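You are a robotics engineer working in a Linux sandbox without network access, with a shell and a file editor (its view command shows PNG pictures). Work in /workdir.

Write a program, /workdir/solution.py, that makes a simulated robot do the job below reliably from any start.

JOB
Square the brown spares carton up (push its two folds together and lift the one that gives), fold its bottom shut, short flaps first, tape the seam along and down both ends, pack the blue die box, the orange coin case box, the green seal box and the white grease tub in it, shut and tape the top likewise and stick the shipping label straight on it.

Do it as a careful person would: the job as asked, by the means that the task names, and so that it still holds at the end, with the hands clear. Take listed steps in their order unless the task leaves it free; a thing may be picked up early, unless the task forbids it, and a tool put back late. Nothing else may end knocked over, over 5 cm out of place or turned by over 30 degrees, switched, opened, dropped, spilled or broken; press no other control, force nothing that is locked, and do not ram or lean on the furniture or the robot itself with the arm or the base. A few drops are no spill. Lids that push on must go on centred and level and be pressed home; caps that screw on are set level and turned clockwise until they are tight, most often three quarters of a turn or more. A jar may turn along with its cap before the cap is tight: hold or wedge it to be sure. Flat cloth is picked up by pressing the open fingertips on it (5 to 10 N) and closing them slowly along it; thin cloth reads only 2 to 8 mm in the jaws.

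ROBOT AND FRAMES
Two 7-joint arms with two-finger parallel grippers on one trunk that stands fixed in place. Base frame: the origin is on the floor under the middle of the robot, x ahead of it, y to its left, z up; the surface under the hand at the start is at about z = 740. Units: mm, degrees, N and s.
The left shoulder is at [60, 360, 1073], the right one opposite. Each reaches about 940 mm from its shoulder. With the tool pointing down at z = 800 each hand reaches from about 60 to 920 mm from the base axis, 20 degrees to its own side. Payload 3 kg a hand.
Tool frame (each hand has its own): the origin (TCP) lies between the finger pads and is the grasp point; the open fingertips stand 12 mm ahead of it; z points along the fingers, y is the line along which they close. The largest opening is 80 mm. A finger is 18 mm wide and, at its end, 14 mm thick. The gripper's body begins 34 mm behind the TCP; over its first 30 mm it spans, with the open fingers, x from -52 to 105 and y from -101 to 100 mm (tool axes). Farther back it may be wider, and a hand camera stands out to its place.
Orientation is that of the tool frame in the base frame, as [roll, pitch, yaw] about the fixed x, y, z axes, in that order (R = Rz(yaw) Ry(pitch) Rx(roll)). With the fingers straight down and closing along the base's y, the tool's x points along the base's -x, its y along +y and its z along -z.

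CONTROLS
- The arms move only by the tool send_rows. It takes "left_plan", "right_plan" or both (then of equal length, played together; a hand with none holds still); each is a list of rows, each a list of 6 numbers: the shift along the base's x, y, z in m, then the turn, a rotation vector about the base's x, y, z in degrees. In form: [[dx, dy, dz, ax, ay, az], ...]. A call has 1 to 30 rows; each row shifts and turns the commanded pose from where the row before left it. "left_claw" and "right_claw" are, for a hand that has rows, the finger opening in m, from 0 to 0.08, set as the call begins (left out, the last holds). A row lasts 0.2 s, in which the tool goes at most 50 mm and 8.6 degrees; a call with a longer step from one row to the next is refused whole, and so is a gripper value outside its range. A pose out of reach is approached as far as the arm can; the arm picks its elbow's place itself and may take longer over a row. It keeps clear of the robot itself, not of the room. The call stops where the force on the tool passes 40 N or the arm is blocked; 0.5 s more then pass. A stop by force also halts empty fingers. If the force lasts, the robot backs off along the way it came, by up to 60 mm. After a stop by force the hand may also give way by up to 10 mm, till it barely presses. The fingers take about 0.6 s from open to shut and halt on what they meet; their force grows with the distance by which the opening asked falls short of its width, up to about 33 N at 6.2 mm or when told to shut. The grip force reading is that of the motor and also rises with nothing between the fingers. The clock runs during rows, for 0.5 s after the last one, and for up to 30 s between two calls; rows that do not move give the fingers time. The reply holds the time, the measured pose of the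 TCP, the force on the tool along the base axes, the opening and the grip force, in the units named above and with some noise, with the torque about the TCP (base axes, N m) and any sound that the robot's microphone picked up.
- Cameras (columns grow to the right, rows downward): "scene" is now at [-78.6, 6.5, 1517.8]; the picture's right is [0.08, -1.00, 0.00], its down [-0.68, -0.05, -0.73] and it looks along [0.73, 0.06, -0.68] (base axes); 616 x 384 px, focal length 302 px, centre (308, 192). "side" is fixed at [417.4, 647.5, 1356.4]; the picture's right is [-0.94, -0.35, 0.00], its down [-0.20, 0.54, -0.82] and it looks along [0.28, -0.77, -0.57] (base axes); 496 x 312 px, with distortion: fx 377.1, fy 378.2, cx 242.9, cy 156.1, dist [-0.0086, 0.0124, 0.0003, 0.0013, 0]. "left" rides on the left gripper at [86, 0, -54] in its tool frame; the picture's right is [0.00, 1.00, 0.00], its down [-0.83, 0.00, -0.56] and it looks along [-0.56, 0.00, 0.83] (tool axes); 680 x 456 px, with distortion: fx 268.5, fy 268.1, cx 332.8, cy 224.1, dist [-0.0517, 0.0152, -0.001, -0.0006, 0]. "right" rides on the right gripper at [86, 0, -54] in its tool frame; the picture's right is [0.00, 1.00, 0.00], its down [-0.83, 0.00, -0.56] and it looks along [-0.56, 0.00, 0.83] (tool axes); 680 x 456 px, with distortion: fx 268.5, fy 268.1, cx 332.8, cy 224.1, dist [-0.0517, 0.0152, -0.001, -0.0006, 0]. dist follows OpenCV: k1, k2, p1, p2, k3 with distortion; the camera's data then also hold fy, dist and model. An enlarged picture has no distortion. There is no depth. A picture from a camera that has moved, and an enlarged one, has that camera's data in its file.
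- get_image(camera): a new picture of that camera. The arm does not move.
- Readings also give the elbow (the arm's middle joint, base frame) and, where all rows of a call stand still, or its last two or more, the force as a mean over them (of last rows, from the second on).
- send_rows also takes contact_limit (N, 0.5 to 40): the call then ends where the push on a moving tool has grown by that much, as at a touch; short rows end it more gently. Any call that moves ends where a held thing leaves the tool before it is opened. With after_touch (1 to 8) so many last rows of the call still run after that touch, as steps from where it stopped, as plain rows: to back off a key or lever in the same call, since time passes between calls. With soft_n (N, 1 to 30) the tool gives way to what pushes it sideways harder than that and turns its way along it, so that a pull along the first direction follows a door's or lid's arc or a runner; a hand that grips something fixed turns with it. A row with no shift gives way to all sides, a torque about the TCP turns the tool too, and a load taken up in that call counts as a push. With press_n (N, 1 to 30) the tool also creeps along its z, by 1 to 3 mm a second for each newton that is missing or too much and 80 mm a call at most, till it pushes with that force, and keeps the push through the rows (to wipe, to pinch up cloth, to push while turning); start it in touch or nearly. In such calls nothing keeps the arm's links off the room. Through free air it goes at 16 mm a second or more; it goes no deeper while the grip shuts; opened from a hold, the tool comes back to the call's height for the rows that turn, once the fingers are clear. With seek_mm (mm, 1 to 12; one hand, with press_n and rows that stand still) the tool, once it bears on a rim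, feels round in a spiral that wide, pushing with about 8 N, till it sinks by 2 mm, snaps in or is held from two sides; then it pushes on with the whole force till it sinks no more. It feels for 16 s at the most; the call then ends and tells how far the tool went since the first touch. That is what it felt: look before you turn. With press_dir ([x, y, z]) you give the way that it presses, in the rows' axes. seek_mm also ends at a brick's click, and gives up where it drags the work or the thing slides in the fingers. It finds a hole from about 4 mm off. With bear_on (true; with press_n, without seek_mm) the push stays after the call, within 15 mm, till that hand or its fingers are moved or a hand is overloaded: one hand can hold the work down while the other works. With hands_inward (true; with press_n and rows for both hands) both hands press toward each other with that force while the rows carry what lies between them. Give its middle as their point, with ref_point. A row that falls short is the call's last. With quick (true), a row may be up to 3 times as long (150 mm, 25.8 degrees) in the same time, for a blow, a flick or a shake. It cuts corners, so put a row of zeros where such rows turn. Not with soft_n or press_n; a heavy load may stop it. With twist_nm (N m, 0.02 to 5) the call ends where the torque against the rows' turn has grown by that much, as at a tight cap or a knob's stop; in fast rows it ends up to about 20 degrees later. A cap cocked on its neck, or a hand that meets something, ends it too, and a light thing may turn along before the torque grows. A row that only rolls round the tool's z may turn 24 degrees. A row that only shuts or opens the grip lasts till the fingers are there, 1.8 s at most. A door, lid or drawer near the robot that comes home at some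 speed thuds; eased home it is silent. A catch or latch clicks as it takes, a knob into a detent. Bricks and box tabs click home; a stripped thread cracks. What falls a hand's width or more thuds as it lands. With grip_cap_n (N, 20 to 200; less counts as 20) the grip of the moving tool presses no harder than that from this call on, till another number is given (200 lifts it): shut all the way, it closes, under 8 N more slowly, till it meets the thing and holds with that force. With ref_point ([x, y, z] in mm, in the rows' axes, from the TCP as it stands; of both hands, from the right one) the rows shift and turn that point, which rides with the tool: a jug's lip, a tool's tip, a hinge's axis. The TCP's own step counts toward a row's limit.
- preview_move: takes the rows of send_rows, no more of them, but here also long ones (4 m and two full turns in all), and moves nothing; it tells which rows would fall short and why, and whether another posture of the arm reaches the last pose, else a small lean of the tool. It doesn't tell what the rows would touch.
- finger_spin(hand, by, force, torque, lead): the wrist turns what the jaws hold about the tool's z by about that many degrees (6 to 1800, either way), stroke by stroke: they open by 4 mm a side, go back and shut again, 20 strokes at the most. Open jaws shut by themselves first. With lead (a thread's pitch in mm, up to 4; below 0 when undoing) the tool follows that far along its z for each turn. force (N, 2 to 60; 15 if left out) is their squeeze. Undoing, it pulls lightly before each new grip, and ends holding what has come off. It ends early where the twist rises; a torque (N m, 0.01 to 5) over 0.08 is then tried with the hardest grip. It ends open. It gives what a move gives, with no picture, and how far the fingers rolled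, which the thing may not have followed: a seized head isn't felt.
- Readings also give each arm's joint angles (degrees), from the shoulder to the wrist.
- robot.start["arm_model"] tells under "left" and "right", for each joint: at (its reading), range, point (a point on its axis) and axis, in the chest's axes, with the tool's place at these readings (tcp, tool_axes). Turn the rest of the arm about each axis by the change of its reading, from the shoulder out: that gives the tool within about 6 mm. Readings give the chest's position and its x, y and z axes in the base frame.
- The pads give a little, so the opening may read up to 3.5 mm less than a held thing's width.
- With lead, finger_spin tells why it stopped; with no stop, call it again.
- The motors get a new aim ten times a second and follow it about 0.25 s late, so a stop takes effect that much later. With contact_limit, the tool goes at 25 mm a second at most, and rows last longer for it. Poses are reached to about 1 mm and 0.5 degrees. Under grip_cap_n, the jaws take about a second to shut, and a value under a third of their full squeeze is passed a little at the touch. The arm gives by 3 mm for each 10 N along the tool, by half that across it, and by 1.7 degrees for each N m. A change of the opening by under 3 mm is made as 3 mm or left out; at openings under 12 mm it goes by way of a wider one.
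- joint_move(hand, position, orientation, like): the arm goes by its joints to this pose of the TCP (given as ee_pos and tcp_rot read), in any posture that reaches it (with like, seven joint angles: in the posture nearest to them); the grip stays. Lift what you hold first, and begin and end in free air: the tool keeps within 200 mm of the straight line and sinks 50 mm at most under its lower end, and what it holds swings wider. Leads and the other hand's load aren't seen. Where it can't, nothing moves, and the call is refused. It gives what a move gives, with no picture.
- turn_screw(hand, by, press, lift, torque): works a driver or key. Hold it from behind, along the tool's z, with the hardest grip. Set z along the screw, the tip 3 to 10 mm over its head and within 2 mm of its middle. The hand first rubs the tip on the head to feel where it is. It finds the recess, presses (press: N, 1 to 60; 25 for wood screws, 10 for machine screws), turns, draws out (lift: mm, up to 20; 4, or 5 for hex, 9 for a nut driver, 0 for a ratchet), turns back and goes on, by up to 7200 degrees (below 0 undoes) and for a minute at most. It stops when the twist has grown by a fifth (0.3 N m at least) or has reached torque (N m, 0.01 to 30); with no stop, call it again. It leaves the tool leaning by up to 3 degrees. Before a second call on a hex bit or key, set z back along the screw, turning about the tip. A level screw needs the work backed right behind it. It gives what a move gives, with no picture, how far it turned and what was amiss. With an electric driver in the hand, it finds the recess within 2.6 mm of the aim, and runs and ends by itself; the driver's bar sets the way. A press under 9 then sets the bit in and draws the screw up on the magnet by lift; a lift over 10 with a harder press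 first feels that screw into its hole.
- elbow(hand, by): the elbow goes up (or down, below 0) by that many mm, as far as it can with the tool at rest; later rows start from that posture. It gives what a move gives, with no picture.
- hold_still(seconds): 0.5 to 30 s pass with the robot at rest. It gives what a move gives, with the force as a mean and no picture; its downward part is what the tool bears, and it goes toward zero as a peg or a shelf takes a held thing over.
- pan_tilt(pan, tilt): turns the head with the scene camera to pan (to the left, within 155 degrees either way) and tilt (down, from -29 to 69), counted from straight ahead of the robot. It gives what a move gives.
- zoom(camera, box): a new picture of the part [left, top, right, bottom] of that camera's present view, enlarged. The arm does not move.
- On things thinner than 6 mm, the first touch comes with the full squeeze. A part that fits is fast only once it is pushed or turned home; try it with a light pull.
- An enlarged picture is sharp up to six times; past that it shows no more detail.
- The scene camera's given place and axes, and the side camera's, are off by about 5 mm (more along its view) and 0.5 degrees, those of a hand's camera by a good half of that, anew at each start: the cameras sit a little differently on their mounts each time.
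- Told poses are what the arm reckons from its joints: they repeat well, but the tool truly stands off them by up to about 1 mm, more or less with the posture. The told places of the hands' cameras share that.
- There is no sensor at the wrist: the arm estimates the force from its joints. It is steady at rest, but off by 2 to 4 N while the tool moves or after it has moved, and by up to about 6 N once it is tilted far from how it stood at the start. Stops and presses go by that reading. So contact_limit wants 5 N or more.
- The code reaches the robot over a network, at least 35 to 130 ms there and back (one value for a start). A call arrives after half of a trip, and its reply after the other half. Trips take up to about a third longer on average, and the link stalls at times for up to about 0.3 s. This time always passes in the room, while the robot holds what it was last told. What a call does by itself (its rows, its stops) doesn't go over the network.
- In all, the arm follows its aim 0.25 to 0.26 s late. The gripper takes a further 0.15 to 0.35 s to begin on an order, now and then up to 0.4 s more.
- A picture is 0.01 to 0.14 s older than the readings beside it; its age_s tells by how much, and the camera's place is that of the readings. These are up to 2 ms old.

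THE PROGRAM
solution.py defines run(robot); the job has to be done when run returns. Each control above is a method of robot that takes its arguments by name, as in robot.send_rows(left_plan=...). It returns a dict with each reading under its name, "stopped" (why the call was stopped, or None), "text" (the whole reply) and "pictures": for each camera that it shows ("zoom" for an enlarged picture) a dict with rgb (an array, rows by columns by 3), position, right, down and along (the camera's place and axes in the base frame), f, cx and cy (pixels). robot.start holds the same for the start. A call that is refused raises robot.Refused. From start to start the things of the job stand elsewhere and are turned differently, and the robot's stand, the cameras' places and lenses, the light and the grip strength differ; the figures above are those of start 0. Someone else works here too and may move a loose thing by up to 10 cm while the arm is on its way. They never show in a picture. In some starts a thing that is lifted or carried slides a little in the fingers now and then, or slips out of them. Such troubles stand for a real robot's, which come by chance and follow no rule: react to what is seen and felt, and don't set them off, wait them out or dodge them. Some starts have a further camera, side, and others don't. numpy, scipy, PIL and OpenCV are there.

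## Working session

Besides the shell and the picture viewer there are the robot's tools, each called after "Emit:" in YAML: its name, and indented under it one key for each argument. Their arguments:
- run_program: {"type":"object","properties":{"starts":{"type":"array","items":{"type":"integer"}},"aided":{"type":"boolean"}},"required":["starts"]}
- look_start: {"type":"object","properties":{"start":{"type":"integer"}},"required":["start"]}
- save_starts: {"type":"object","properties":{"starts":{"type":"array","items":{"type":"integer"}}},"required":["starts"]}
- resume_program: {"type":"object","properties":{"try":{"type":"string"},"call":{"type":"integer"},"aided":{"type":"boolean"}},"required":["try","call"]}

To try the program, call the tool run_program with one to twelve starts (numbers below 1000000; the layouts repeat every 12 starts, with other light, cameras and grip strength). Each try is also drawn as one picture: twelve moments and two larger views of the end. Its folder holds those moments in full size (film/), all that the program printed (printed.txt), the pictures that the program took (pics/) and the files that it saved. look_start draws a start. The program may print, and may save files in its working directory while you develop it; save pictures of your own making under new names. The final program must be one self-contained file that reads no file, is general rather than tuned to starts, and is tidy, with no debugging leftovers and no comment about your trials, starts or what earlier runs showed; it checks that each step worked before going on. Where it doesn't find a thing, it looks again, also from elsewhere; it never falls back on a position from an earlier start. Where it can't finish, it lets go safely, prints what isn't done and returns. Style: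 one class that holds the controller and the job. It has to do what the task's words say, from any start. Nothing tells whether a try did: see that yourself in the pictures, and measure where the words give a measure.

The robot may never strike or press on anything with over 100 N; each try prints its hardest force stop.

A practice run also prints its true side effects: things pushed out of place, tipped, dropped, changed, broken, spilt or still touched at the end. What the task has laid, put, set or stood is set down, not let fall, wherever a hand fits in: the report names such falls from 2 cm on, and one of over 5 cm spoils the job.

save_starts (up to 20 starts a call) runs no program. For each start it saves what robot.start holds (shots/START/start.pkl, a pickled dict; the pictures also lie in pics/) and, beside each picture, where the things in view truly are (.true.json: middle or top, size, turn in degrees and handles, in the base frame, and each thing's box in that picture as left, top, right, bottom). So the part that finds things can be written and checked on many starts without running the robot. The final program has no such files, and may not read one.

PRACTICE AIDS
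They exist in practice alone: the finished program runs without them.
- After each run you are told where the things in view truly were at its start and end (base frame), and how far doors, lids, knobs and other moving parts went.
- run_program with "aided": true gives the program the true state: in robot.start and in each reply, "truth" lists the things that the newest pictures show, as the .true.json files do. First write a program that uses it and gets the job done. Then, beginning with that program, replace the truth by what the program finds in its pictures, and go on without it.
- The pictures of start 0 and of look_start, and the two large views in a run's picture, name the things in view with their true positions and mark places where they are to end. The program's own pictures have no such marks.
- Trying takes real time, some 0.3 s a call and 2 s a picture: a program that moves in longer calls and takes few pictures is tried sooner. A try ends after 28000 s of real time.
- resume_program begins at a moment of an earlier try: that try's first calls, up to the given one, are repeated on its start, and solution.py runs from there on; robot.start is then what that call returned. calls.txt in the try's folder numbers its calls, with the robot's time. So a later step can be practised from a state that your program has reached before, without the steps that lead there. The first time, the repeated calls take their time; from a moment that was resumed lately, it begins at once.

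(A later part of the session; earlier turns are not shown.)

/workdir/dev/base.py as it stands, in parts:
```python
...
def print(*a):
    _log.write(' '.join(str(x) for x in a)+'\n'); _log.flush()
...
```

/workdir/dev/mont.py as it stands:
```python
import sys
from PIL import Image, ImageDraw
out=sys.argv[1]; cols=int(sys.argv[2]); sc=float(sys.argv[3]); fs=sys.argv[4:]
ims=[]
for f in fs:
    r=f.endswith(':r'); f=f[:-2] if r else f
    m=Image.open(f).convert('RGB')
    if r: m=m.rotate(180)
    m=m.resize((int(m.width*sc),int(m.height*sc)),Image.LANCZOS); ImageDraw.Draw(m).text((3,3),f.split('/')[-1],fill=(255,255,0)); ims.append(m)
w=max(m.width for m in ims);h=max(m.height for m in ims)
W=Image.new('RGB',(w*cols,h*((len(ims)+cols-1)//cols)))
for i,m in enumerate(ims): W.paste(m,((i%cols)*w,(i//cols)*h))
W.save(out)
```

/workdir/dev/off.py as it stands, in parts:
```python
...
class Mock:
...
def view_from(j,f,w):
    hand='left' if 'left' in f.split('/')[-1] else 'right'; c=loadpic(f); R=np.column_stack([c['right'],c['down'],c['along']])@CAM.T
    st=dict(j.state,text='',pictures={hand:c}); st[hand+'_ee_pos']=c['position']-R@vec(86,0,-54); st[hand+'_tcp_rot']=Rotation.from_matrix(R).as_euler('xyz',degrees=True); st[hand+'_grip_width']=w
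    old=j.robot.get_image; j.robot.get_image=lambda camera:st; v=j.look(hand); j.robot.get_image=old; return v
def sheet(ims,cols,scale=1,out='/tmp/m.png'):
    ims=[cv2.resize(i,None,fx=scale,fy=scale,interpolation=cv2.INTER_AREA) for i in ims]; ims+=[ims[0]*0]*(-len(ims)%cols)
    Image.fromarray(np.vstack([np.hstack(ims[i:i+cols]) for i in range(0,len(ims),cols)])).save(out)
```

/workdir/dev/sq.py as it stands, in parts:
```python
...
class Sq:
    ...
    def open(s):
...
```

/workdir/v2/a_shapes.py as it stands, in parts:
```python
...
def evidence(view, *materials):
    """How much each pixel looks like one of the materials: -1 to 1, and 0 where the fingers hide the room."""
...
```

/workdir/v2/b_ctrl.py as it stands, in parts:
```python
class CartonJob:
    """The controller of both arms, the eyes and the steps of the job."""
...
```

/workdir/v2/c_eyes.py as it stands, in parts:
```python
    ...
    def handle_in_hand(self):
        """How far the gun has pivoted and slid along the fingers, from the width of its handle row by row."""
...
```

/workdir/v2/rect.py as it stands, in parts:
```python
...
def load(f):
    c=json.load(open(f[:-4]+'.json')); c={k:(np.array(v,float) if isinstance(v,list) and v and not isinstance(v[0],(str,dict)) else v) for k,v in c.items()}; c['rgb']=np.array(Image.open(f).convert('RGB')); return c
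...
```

```bash
cd /workdir; grep -h "lw=" runs/054_start*/log.txt | cut -c1-110; dev/lg 054_start1_ 5 all 2>/dev/null | head -1;  sed -n '/^== 5/,$p' runs/054_start1/log.txt | grep -v '^ ' | cut -c1-100 | sed -n '10,22p'; grep "in hand" runs/054_start1/log.txt; ls runs/054_start0/pics | grep png | tail -7 | tr '\n' ' '; ls runs/054_start10/pics | grep png | tail -6 | tr '\n' ' '
```

```text
   carton [652.0, -119.0, 742.0] yaw -91.0 tilt 0 88 | lw=87 rw=87
   carton [581.0, -111.0, 866.0] yaw -91.0 tilt 90 96 | lw=90 rw=90
   carton [629.0, -186.0, 866.0] yaw -14.0 tilt 90 105 | lw=79 rw=79
   carton [622.0, -185.0, 866.0] yaw -15.0 tilt 90 113 | lbf=92 rbf=95 lw=87 rw=87
   carton [635.0, -187.0, 866.0] yaw -14.0 tilt 90 161 | bbf=53 fbf=53 lbf=88 rbf=92 lw=91 rw=91
   carton [635.0, -187.0, 866.0] yaw -14.0 tilt 90 164 | bbf=53 fbf=53 lbf=88 rbf=92 lw=91 rw=91?
   carton [700.0, -117.0, 742.0] yaw -90.0 tilt 0 105 | lw=86 rw=86
   carton [628.0, -109.0, 866.0] yaw -91.0 tilt 90 113 | lw=90 rw=90
   carton [674.0, -184.0, 866.0] yaw -14.0 tilt 90 122 | lw=79 rw=79
   carton [663.0, -183.0, 866.0] yaw -16.0 tilt 90 131 | lbf=95 rbf=97 lw=87 rw=87
   carton [676.0, -183.0, 866.0] yaw -14.0 tilt 90 181 | bbf=89 fbf=89 lbf=90 rbf=94 lw=88 rw=88
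   carton [651.0, -119.0, 742.0] yaw -90.0 tilt 0 135 | lw=86 rw=86
   carton [582.0, -111.0, 866.0] yaw -89.0 tilt 90 143 | lw=90 rw=90
   carton [629.0, -184.0, 866.0] yaw -14.0 tilt 90 152 | lw=79 rw=79
   carton [622.0, -183.0, 866.0] yaw -15.0 tilt 90 160 | lbf=91 rbf=95 lw=87 rw=87
   carton [631.0, -179.0, 866.0] yaw -13.0 tilt 90 208 | bbf=90 fbf=90 lbf=90 rbf=93 lw=87 rw=87
   carton [654.0, -119.0, 742.0] yaw -91.0 tilt 0 98 | lw=87 rw=87
   carton [580.0, -107.0, 866.0] yaw -92.0 tilt 90 106 | lw=90 rw=90
   carton [627.0, -184.0, 866.0] yaw -14.0 tilt 90 115 | lw=77 rw=77
   carton [627.0, -184.0, 866.0] yaw -14.0 tilt 90 118 | lw=77 rw=77
#150 323s roll r[ 860 -162 1166] F[-6 -4 -4] w22 
#152 325s roll r[ 850 -158 1048] F[-6 -4 -3] w22 
#153 328s roll r[ 832 -154 1049] e[ 1.5 -2.2  1.5] F[ 3 -4 -3] w22 
#154 331s roll r[ 833 -155 1098] e[ 0.9 -2.1  1.2] F[-1 -3 -4] w22 rip, rip
#155 334s roll r[ 820 -150 1121] F[-5 -3 -4] w22 rip
#156 336s roll r[ 820 -149 1113] F[-4 -2  0] w22 
#157 338s roll r[ 815 -147 1113] F[-4 -3 -3] w22 
#158 339s roll r[ 816 -147 1113] e[ 0.2 -0.3  2.6] F[-3 -4  4] w22 
#159 340s roll r[ 816 -147 1113] e[ 0.2 -0.2  3.4] F[-4 -4  4] w22 
#160 341s roll r[ 816 -147 1113] e[ 0.2 -0.3  4.1] F[-4 -4  6] w22 
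#161 346s roll r[ 712 -116 1113] e[ 0.5 -1.3  4.2] F[-2 -3  7] w22 rip, rip, rip
#162 352s hold_beside_ l[677 -40 934] e[-0.3 -1.   4.8] w60 
#164 362s roll r[ 476  -41 1070] F[-2 -4  4] w22 rip, riprip, rip, rip
  in hand 6.9 [ 0.  0. -2.] true 6.7 [-3.7 -0.9  0.1]
  in hand 6.7 [-2.6  0.  -1.9] true 7.1 [-2.5 -0.5  1.2]
165_right.png 186_right.png 196_left.png 197_right.png 199_left.png 200_right.png 201_scene.png 208_right.png 217_right.png 237_right.png 247_left.png 248_right.png 249_scene.png 
```

```bash
cd /workdir; rm -f /tmp/m.png; python3 dev/mont.py /tmp/m.png 3 0.75 runs/054_start0/pics/{165_right,186_right}.png runs/054_start10/pics/{217_right,247_left,248_right}.png; python3 - <<'E'
from PIL import Image
m=Image.open('/tmp/m.png'); s=Image.open('/workdir/runs/054_start10/pics/249_scene.png'); print(s.size)
m.paste(s.crop((270,150,440,264)).resize((510,342),Image.LANCZOS),(1020,342)); m.save('/tmp/m.png')
E
```

```text
(616, 384)
```

View /tmp/m.png

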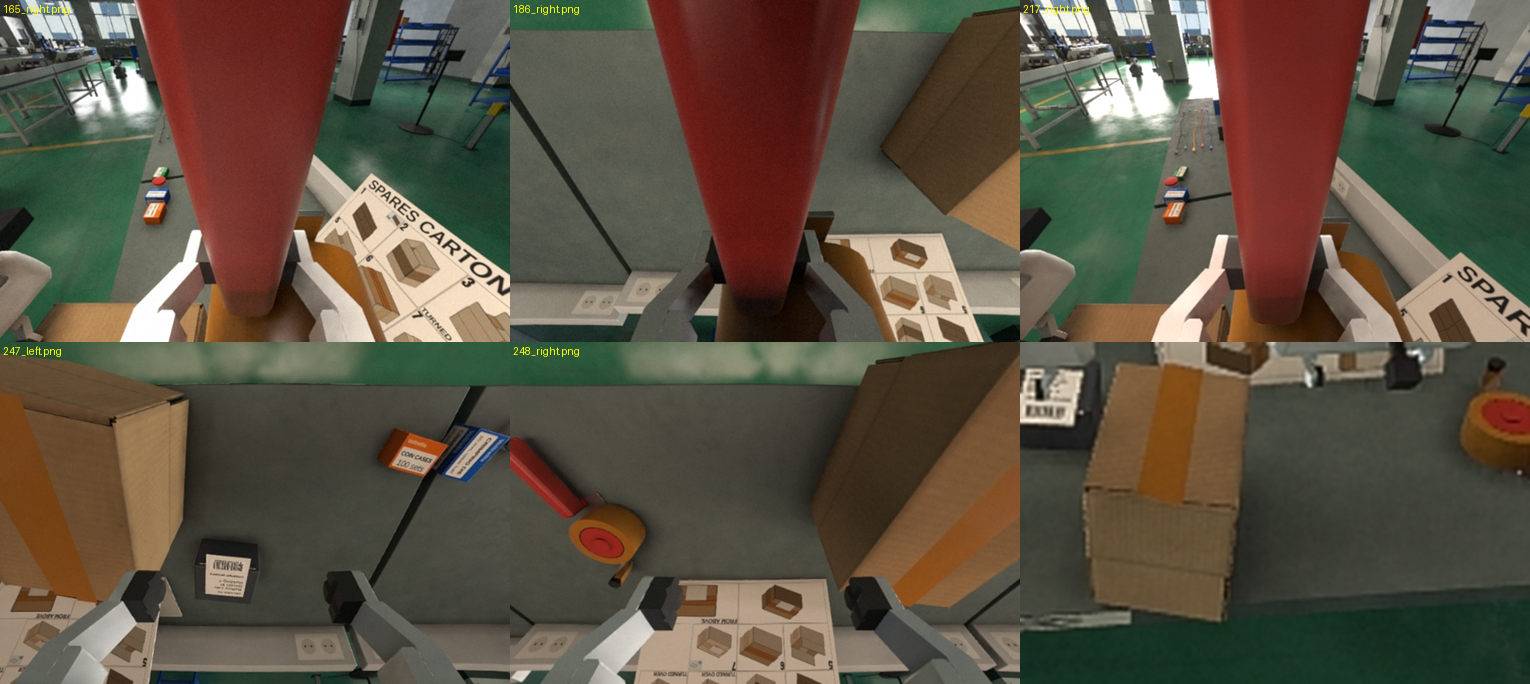

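```bash
cd /workdir; cat > dev/t8.py <<'E'
exec(open('/workdir/dev/off.py').read())
ims=[]
for run,f,true in (('054_start0','165_right',(6.7,0)),('054_start0','186_right',(6.4,.6)),('054_start10','217_right',(-.2,-.9)),('054_start10','237_right',(-.1,.5))):
    r=Mock(0); j=CartonJob(r); P=f'/workdir/runs/{run}/'; st=pickle.load(open(P+'cp5.pkl','rb')); j.mount=st['mount']; j.table_tone=st['table_tone']
    v=view_from(j,P+'pics/'+f+'.png',22); j.look=lambda h:v; j.handle_in_hand(); print(f,true,'%.1f %.1f'%(j.gun_droop,j.gun_shift[2]))
    ims.append(np.dstack([np.clip(v.red*128+64,0,255),(evidence(v,'red')+1)*50,np.clip(v.blue*256+128,0,255)]).astype(np.uint8)[:330,150:520])
    np.set_printoptions(precision=2)
    if f=='165_right':
        for row in (30,150,260): c=np.flatnonzero(v.red[row,150:520]>.3)+150; print(row,v.red[row,c[0]-4:c[0]+8],v.red[row,c[-1]-8:c[-1]+4],v.red[row,340])
sheet(ims,4)
E
python3 dev/t8.py
```

```text
165_right (6.7, 0) 10.6 3.8
30 [0.13 0.16 0.2  0.29 0.41 0.57 0.75 0.89 0.95 0.98 1.02 1.04] [ 0.97  0.94  0.88  0.83  0.78  0.74  0.69  0.62  0.44  0.19  0.04 -0.01] 1.0106657
150 [0.02 0.05 0.14 0.28 0.47 0.64 0.76 0.81 0.85 0.88 0.91 0.93] [ 0.92  0.89  0.86  0.85  0.84  0.77  0.69  0.58  0.35  0.04 -0.23 -0.4 ] 0.8873179
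260 [-0.    0.01  0.06  0.17  0.31  0.47  0.59  0.67  0.71  0.74  0.77  0.79] [0.59 0.56 0.53 0.5  0.48 0.45 0.42 0.36 0.31 0.24 0.17 0.09] 0.8092456
186_right (6.4, 0.6) 6.9 -1.0
217_right (-0.2, -0.9) -0.7 -1.9
237_right (-0.1, 0.5) 0.0 -1.2
```

View /tmp/m.png

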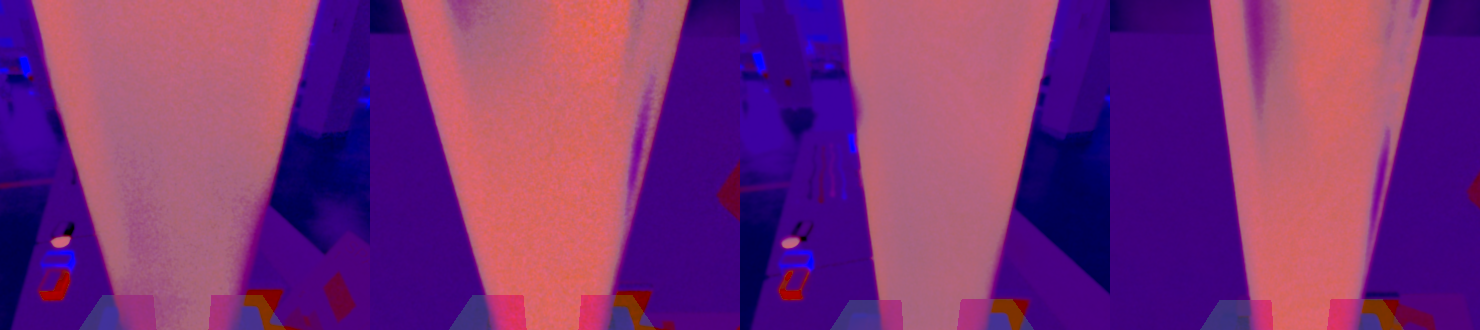

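```bash
cd /workdir; ls; ls v2 dev; wc -l v2/*.py; cat v2/go v2/mk; nproc
```

```text
dev
pics
runs
shots
solution.py
start0
v2
dev:
base.py
base0.py
col.py
col2.py
e1.py
e2.py
e3.py
fing.py
flap.py
gun.py
k0.py
k1.py
k2.py
k3.py
k4.py
k5.py
kin.py
lay.py
lg
mk
mont.py
off.py
pr
sq.py
t1.py
t2.py
t3.py
t4.py
t5.py
t6.py
t7.py
t8.py
top.py
turn.py
yaw.py
zm
zr

v2:
a_head.py
a_shapes.py
b_ctrl.py
c_eyes.py
d_carton.py
e_tape.py
f_goods.py
g_label.py
go
mk
rect.py
truth.py
x1.py
x10.py
x2.py
x3.py
x4.py
x5.py
x6.py
x7.py
x8.py
x9.py
xx.py
   91 v2/a_head.py
  170 v2/a_shapes.py
  149 v2/b_ctrl.py
  186 v2/c_eyes.py
  214 v2/d_carton.py
  156 v2/e_tape.py
  304 v2/f_goods.py
  153 v2/g_label.py
   13 v2/rect.py
   93 v2/truth.py
   10 v2/x1.py
   13 v2/x10.py
   31 v2/x2.py
   19 v2/x3.py
   31 v2/x4.py
   10 v2/x5.py
   12 v2/x6.py
   19 v2/x7.py
    3 v2/x8.py
   19 v2/x9.py
    2 v2/xx.py
 1698 total
#!/usr/bin/env python3
# go [first last [rundir]] [q]
import sys,glob,base64,pickle,subprocess
a=sys.argv[1:]; loud='q' not in a; a=[x for x in a if x!='q']; first,last=(int(a[0]),int(a[1])) if a else (0,99); st=None
if first:
    f=glob.glob(f'/workdir/runs/{a[2]}*/**/cp{first}.pkl',recursive=True)[0]; b=open(f,'rb').read(); st=base64.b64encode(b).decode(); print(f,'call',pickle.loads(b)['n'])
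open('/workdir/v2/xx.py','w').write(f'def run(robot):\n    work(robot,{first},{last},{st!r},{loud})\n')
subprocess.run(['/workdir/v2/mk','xx.py'])
#!/bin/sh
cd /workdir/v2; cat a_*.py b_*.py $(ls c_*.py 2>/dev/null) d_*.py $(ls e_*.py f_*.py g_*.py 2>/dev/null) truth.py "$@" > ../solution.py; python3 -m pyflakes ../solution.py 2>/dev/null; python3 -c "import ast;ast.parse(open('../solution.py').read())"
2
```

```bash
cd /workdir/v2; cat a_head.py a_shapes.py b_ctrl.py
```

```text
"""Squares a flat carton, shuts and tapes its bottom, packs it, shuts and tapes its top and labels it.

Lengths are in mm and angles in degrees, in the robot's base frame. A pose is (point, rotation matrix).
"""
import itertools
from types import SimpleNamespace

import cv2
import numpy as np
from scipy.optimize import minimize
from scipy.spatial.transform import Rotation

X, Y, Z = np.eye(3)
HANDS = {'left': 1, 'right': -1}
SHOULDERS = {hand: np.array([60.0, 360.0 * side, 1073.0]) for hand, side in HANDS.items()}
POSTURE = [5, -12, -3, 132, 0, 61, 0]
DOWN = np.diag([-1.0, 1.0, -1.0])
TABLE = 740.0

LENGTH, WIDTH, HEIGHT, FLAP, BOARD = 220.0, 150.0, 101.0, 75.0, 3.4
RIM_INVERTED, RIM_UPRIGHT, FLOOR = TABLE + 177.0, TABLE + 104.4, TABLE + 3.4
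WORK_INSET, WORK_Y, WORK_YAW = 98.0, -110.0, -14.0

GUN_GRIP, GUN_HEIGHT, HANDLE_WIDTH = 58.0, TABLE + 29, 22.0
ROLLER, ROLLER_RADIUS = np.array([GUN_GRIP - 235, -33.0, 0.0]), 12.0
TAB = 50.0
LABEL_LENGTH, LABEL_WIDTH, LABEL_HEIGHT, LABEL_FOLD, LABEL_ASIDE = 114.0, 76.0, TABLE + 75, 19.0, 35.0

GOODS = {'blue': (70.0, 50.0, 40.0), 'orange': (65.0, 50.0, 35.0), 'green': (75.0, 45.0, 25.0), 'red': (48.0, 48.0, 38.0)}
NAMES = {'blue': 'die box', 'orange': 'coin case box', 'green': 'seal box', 'red': 'grease tub'}
PARKING, PARKING_FROM = {'green': 560, 'red': 480, 'blue': 400, 'orange': 320}, 320
# In packing order: jaws on the long side, the hand's tilt, the place to the left of the seam, how far from the
# middle and how far below the top it is gripped, and what it lies on. All stay clear of the short flaps' sweep.
PACKING = {'blue': (True, 25, -45, 0, 4, None), 'orange': (False, 18, 22, 20, 2, None),
           'green': (False, 15, 26, 24, 8, 'orange'), 'red': (False, 15, -44, 0, 20, 'blue')}


def vec(*values):
    return np.array(values, float)


def unit(v):
    return v / np.linalg.norm(v)


def sin(angle):
    return np.sin(np.radians(angle))


def cos(angle):
    return np.cos(np.radians(angle))


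def heading(angle):
    return vec(cos(angle), sin(angle), 0)


def bearing(v):
    return np.degrees(np.arctan2(v[1], v[0]))


def wrap(angle, period=360):
    return (angle + period / 2) % period - period / 2


def at_height(point, z):
    return vec(point[0], point[1], z)


def turn(axis, angle):
    return Rotation.from_rotvec(unit(axis) * angle, degrees=True).as_matrix()


def turn_vector(matrix):
    return Rotation.from_matrix(matrix).as_rotvec(degrees=True)


def frame(z, x):
    """The tool's rotation with its fingers along z and its camera towards x."""
    z = unit(z)
    x = unit(x - z * (x @ z))
    return np.column_stack([x, np.cross(z, x), z])


def tilted(camera, tilt, roll=0):
    """Fingers down, tilted towards the camera's side, which faces the heading camera, and rolled sideways."""
    return frame(heading(camera) * sin(tilt) - Z * cos(tilt), heading(camera)) @ turn(X, roll)


def span(first, last, step):
    return np.linspace(first, last, int(np.ceil(abs(last - first) / step)) + 1)


def ramp(value, no, yes):
    """Evidence from -1, where value reaches no, to 1, where it reaches yes."""
    return np.clip(2 * (value - no) / (yes - no) - 1, -1, 1)


def block(xs, ys, zs):
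    return np.array([(x, y, z) for x in xs for y in ys for z in zs], float)


def drum(x, y, radius, zs):
    return np.array([(x + radius * cos(a), y + radius * sin(a), z) for a in range(0, 360, 15) for z in zs])


def placed(parts, x, y, yaw):
    """A shape (a list of convex parts, each an array of corners) stood on the table."""
    rotation = turn(Z, yaw)
    return [part @ rotation.T + (x, y, TABLE) for part in parts]


def project(view, points):
    local = (points - view.origin) @ view.axes
    return local[..., :2] / np.maximum(local[..., 2:], 5) * view.focal + view.centre


def back_project(view, pixel, z):
    ray = view.axes @ np.append((pixel - view.centre) / view.focal, 1)
    return view.origin + ray * (z - view.origin[2]) / min(ray[2], -1e-3)


def silhouette(view, parts):
    mask = np.zeros(view.light.shape, np.uint8)
    for part in parts:
        cv2.fillConvexPoly(mask, cv2.convexHull(np.round(project(view, part) * 16).astype(np.int32)), 1, shift=4)
    return mask


def sample(view, image, points):
    """The image's values at the points, and NaN where the view doesn't show them."""
    columns, rows = np.moveaxis(np.round(project(view, points)).astype(int), -1, 0)
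    height, width = image.shape
    inside = (0 <= rows) & (rows < height) & (0 <= columns) & (columns < width)
    rows, columns = rows.clip(0, height - 1), columns.clip(0, width - 1)
    return np.where(inside & view.open[rows, columns], image[rows, columns], np.nan)


def evidence(view, *materials):
    """How much each pixel looks like one of the materials: -1 to 1, and 0 where the fingers hide the room."""
    red, blue, light = view.red, view.blue, view.light
    tests = {
        'table': lambda: [ramp(np.hypot(red, blue), 0.2, 0.1), ramp(light, 0.6, 0.4), ramp(light, -1.0, -0.7)],
        'card': lambda: [ramp(red - blue, 0.18, 0.42), ramp(red, 0.03, 0.15), ramp(blue, -0.03, -0.15), ramp(red, 0.75, 0.6)],
        'tape': lambda: [ramp(blue, -0.45, -0.62), ramp(red, 0.25, 0.35), ramp(red, 0.75, 0.6)],
        'white': lambda: [ramp(light, 0.35, 0.65), ramp(red - blue, 0.35, 0.2)],
        'blue': lambda: [ramp(blue, 0.14, 0.3), ramp(red, 0.02, -0.1)],
        'green': lambda: [ramp(red, -0.1, -0.24), ramp(blue - 0.4 * np.maximum(red, -1.2), -0.03, -0.09)],
        'orange': lambda: [ramp(red + 0.25 * np.maximum(blue, -1), 0.29, 0.37), ramp(blue + 0.22 * red, 0, -0.06)],
        'red': lambda: [ramp(red, 0.45, 0.8), ramp(blue, -0.5, -0.3)],
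    }
    return np.max([np.min(tests[material](), axis=0) for material in materials], axis=0) * view.open


def filled(image, convex=False):
    """The evidence with its creases and holes closed over; if convex, each patch is filled to its hull."""
    image = cv2.morphologyEx(image, cv2.MORPH_CLOSE, np.ones((5, 5), np.uint8))
    patches = np.zeros(image.shape, np.uint8)
    for outline in cv2.findContours((image > 0).astype(np.uint8), cv2.RETR_EXTERNAL, cv2.CHAIN_APPROX_SIMPLE)[0]:
        cv2.fillPoly(patches, [cv2.convexHull(outline) if convex else outline], 1)
    image[cv2.erode(patches, np.ones((3, 3), np.uint8)) > 0] = 1
    return image


def covered(views, maps, parts):
    """The sum of the maps inside the silhouettes of the parts."""
    return sum(float(image[silhouette(view, parts).view(bool)].sum()) for view, image in zip(views, maps))


def fit(views, maps, shape, start, steps):
    """Varies the arguments of shape till its silhouettes cover the most evidence.

    Returns them, and a grade up to 1 that tells how well the inside differs from the surroundings.
    """
    soft = [cv2.GaussianBlur(image, (0, 0), 1.2) for image in maps]
    best = vec(*start)
    for scale in (1, 0.25):
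        simplex = np.vstack([best, best + np.diag(steps) * scale])
        best = minimize(lambda values: -covered(views, soft, shape(*values)), best, method='Nelder-Mead',
                        options={'initial_simplex': simplex, 'xatol': 0.15, 'fatol': np.inf, 'maxfev': 400}).x
    inside, around, hidden = [], [], 0
    for view, image in zip(views, maps):
        mask = silhouette(view, shape(*best))
        near, far = (cv2.dilate(mask, np.ones((size, size), np.uint8)) for size in (5, 11))
        inside += list(image[(mask > 0) & view.open])
        around += list(image[(far > near) & view.open])
        hidden += np.count_nonzero(mask[~view.open])
    seen = min(len(inside), len(around)) > 60 and hidden < 0.6 * len(inside)
    grade = (np.mean(inside) - np.mean(around)) / 2 if seen else 0
    return best, grade


def blobs(view, image, z, least):
    """The middles of the patches of evidence that would cover at least so many mm2 at height z, largest first."""
    mask = cv2.morphologyEx((image > 0).astype(np.uint8), cv2.MORPH_CLOSE, np.ones((5, 5), np.uint8))
    _, _, stats, middles = cv2.connectedComponentsWithStats(mask)
    found = []
    for pixels, middle in zip(stats[1:, cv2.CC_STAT_AREA], middles[1:]):
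        point, beside, below = (back_project(view, middle + step, z) for step in ((0, 0), (1, 0), (0, 1)))
        area = pixels * np.linalg.norm(np.cross(beside - point, below - point))
        if area > least and pixels > 25:
            found.append((area, point))
    return [point for _, point in sorted(found, key=lambda patch: -patch[0])]


FLAT = [block((-LENGTH / 2 - 2, LENGTH / 2 + WIDTH + 2), (-HEIGHT / 2 - FLAP, HEIGHT / 2 + FLAP), (2, 9))]
GUN = [block((-60 - GUN_GRIP, 68 - GUN_GRIP), (-9.6, 9.6), (13, 45.2)), drum(131 - GUN_GRIP, 26.5, 36, (58,))]
LID = [drum(0, 0, 24.5, (29, 38))]
TUBS = [[drum(0, 0, 24, (0, 38))], [drum(0, 0, 24, (-19, 19)) @ turn(X, 90) + 24 * Z]]


def label(z):
    return [block((-LABEL_LENGTH / 2, LABEL_LENGTH / 2), (-LABEL_WIDTH / 2, LABEL_WIDTH / 2), (z - TABLE,))]


def tube(lean):
    """The opened carton, lying on a long wall."""
    corners = block((-LENGTH / 2 - BOARD, LENGTH / 2 + BOARD), (-HEIGHT / 2 - FLAP, HEIGHT / 2 + FLAP), (0, WIDTH + 2 * BOARD))
    return [corners + corners[:, 2:] * vec(sin(lean), 0, cos(lean) - 1)]


def standing(rim, short, left, right):
    """The standing carton, with its short, left and right upper flaps leaning inward by these angles."""
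    length, width, rim = LENGTH / 2 + BOARD, WIDTH / 2 + BOARD, rim - TABLE
    parts = [block((-length, length), (-width, width), (0, rim))]
    for side, angle in ((1, left), (-1, right)):
        flap = block((2 - LENGTH / 2, LENGTH / 2 - 2), (0, BOARD), (0, FLAP)) @ turn(X, angle).T
        parts.append((flap + (0, WIDTH / 2, rim)) * (1, side, 1))
        flap = block((0, BOARD), (2 - WIDTH / 2, WIDTH / 2 - 2), (0, FLAP)) @ turn(Y, -short).T
        parts.append((flap + (LENGTH / 2, 0, rim - BOARD)) * (side, 1, 1))
    return parts


def box(size):
    length, width, height = size
    return [block((-length / 2, length / 2), (-width / 2, width / 2), (0, height))]


def cloud(xs, ys, zs):
    """Points about 10 mm apart that fill a block."""
    return block(*(span(*limits, 10) for limits in (xs, ys, zs)))


HAND = np.vstack([cloud((-24, 24), (-101, 101), (-94, -34)), cloud((-52, 52), (-45, 45), (-200, -50)),
                  cloud((24, 106), (-22, 22), (-76, -36))])


def fingers(opening):
    """Points that fill both fingers, in the tool's axes."""
    points = cloud((-9, 9), (opening / 2, opening / 2 + 14), (-34, 12))
    points[:, 1] += np.interp(points[:, 2], [-34, -8], [12, 0])
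    return np.vstack([points, points * (1, -1, 1)])


def hits(points, things, margin):
    """Whether any of the points lies within margin of one of the things that stand on the table."""
    for thing in things:
        local = (points - thing.point) @ turn(Z, thing.yaw)
        if (np.abs(local) < np.multiply(thing.size, (0.5, 0.5, 1)) + margin).all(axis=1).any():
            return True
    return False


class CartonJob:
    """The controller of both arms, the eyes and the steps of the job."""

    def __init__(self, robot):
        self.robot = robot
        self.state = robot.start
        self.aim = {hand: self.pose(hand) for hand in HANDS}
        self.heard = ''
        self.edge = None
        self.mid, self.yaw, self.flaps, self.views = None, None, [], []
        self.gun_near, self.gun_place = vec(760, -560, GUN_HEIGHT), None
        self.gun_shift, self.gun_droop = np.zeros(3), 0.0
        self.goods, self.label, self.overview = {}, None, None
        self.carton_block, self.packed_height = None, {}
        self.load, self.dropped = None, False
        self.mount = dict.fromkeys(HANDS, np.zeros(3))
        self.table_tone = dict.fromkeys(HANDS, vec(0, -0.14, 4.45))

    # ------------------------------------------------------------------ control

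    def call(self, name, **arguments):
        reply = getattr(self.robot, name)(**arguments)
        if 'left_ee_pos' in reply:
            self.state = reply
        self.heard += ' '.join(line for line in reply['text'].split('\n') if line.startswith('heard'))
        self.dropped = self.dropped or 'held thing left' in reply['text']
        return reply

    def pose(self, hand):
        rotation = Rotation.from_euler('xyz', self.state[hand + '_tcp_rot'], degrees=True)
        return vec(*self.state[hand + '_ee_pos']), rotation.as_matrix()

    def force(self, hand):
        return vec(*self.state[hand + '_ft_force'])

    def opening(self, hand):
        return self.state[hand + '_grip_width']

    def move(self, paths, step=45, spin=8, claws=None, rest=0, **options):
        """Takes each hand through its waypoints (point, rotation[, mm a row]); None keeps a value.

        Returns False if the motion ended early.
        """
        rows = {hand: [] for hand in paths}
        poses = {hand: [self.aim[hand]] for hand in paths}
        for index in range(max(map(len, paths.values()))):
            legs, count = {}, 1
            for hand, path in paths.items():
                point, rotation, *pace = path[min(index, len(path) - 1)]
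                p, r = poses[hand][-1]
                shift = np.zeros(3) if point is None else point - p
                twist = np.zeros(3) if rotation is None else turn_vector(rotation @ r.T)
                legs[hand] = shift, twist
                need = max(np.linalg.norm(shift) / (pace[0] if pace else step), np.linalg.norm(twist) / spin)
                count = max(count, int(np.ceil(need - 1e-6)))
            for hand, (shift, twist) in legs.items():
                delta = Rotation.from_rotvec(twist / count, degrees=True).as_matrix()
                for _ in range(count):
                    p, r = poses[hand][-1]
                    poses[hand].append((p + shift / count, delta @ r))
                    rows[hand].append([*map(float, shift / count / 1000), *map(float, twist / count)])
        for hand in paths:
            rows[hand] += [[0.0] * 6] * rest
            poses[hand] += poses[hand][-1:] * rest
        total = len(rows[hand])
        size = int(np.ceil(total / np.ceil(total / 30)))
        jaws = {hand + '_claw': float(width) / 1000 for hand, width in (claws or {}).items()}
        for first in range(0, total, size):
            plans = {hand + '_plan': rows[hand][first:first + size] for hand in paths}
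            reply = self.call('send_rows', **plans, **jaws, **options)
            jaws = {}
            if reply['stopped'] or 'out of reach' in reply['text']:
                self.settle(*paths)
                return False
            for hand in paths:
                self.aim[hand] = poses[hand][min(first + size, total)]
        return True

    def settle(self, *hands):
        """Takes the measured poses for the commanded ones."""
        for hand in hands:
            self.aim[hand] = self.pose(hand)

    def go(self, hand, *path, claw=None, **options):
        return self.move({hand: list(path)}, claws=None if claw is None else {hand: claw}, **options)

    def shift(self, hand, offset, **options):
        return self.go(hand, (self.aim[hand][0] + offset, None), **options)

    def grip(self, hand, width, **options):
        self.go(hand, (None, None), claw=width, rest=3, **options)
        return self.opening(hand)

    def need(self, condition, complaint):
        if not condition:
            raise RuntimeError(complaint)

    def camera_heading(self, hand):
        """Where the camera's side faces, counted on past a full turn as the last joint is."""
        point, rotation = self.aim[hand]
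        rough = 180 + bearing(point - SHOULDERS[hand]) + HANDS[hand] * self.state[hand + '_joint angles'][6]
        return rough + wrap(bearing(rotation[:, 0]) - rough)

    def swing(self, hand, point, camera, tilt=0, roll=0, **options):
        """Takes a hand that points roughly down to point, turning it the way round that its wrist allows."""
        start, rotation = self.aim[hand]
        first = vec(self.camera_heading(hand), *np.degrees([np.arcsin(rotation[2, 0]), np.arctan2(-rotation[2, 1], -rotation[2, 2])]))
        change = vec(camera, tilt, roll) - first
        shares = np.linspace(0, 1, 2 + int(abs(change[0]) / 45))[1:]
        path = [(start + (point - start) * share, tilted(*first + change * share)) for share in shares]
        return self.go(hand, *path, rest=2, **options)

    @staticmethod
    def reaches(hand, point, camera, tilt, roll=0, stretch=708):
        """Whether the arm can hold this pose, with its last joint and its stretch within their limits."""
        axis = tilted(camera, tilt, roll)[:, 2]
        flange = point - 207 * axis - SHOULDERS[hand]
        wrist = flange - 88 * unit(flange - axis * (flange @ axis))
        last_joint = HANDS[hand] * (camera - 180 - bearing(flange))
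        return np.linalg.norm(wrist) < stretch and -195 < last_joint < 114

    def home(self, *hands, claw=None, then=None):
        """Raises the hands and draws them aside, fingers down and elbows up; then takes them to these points."""
        places = {hand: vec(520, WORK_Y + 380 * HANDS[hand], TABLE + 340) for hand in hands}
        claws = None if claw is None else dict.fromkeys(hands, claw)
        upright = all(np.abs(turn_vector(self.aim[hand][1] @ DOWN.T)).max() < 30 for hand in hands)
        paths = {hand: [(at_height(self.aim[hand][0], max(self.aim[hand][0][2], TABLE + 300)), None)] for hand in hands}
        if not (upright and then):
            self.move({hand: paths[hand] + [(places[hand], DOWN)] for hand in hands}, claws=claws)
            for hand in hands:
                joints = self.state[hand + '_joint angles']
                if np.abs(np.subtract(joints, POSTURE)).max() > 60:
                    self.call('joint_move', hand=hand, position=list(places[hand]), orientation=[180, 0, 180], like=POSTURE)
            self.settle(*hands)
            paths = {hand: [] for hand in hands}
        if then:
            self.move({hand: paths[hand] + [(at_height(then[hand], max(then[hand][2], TABLE + 300)), DOWN), (then[hand], None)]
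                       for hand in hands}, claws=claws, rest=2)

    @property
    def along(self):
        return heading(self.yaw)

    @property
    def across(self):
        return heading(self.yaw + 90)
```

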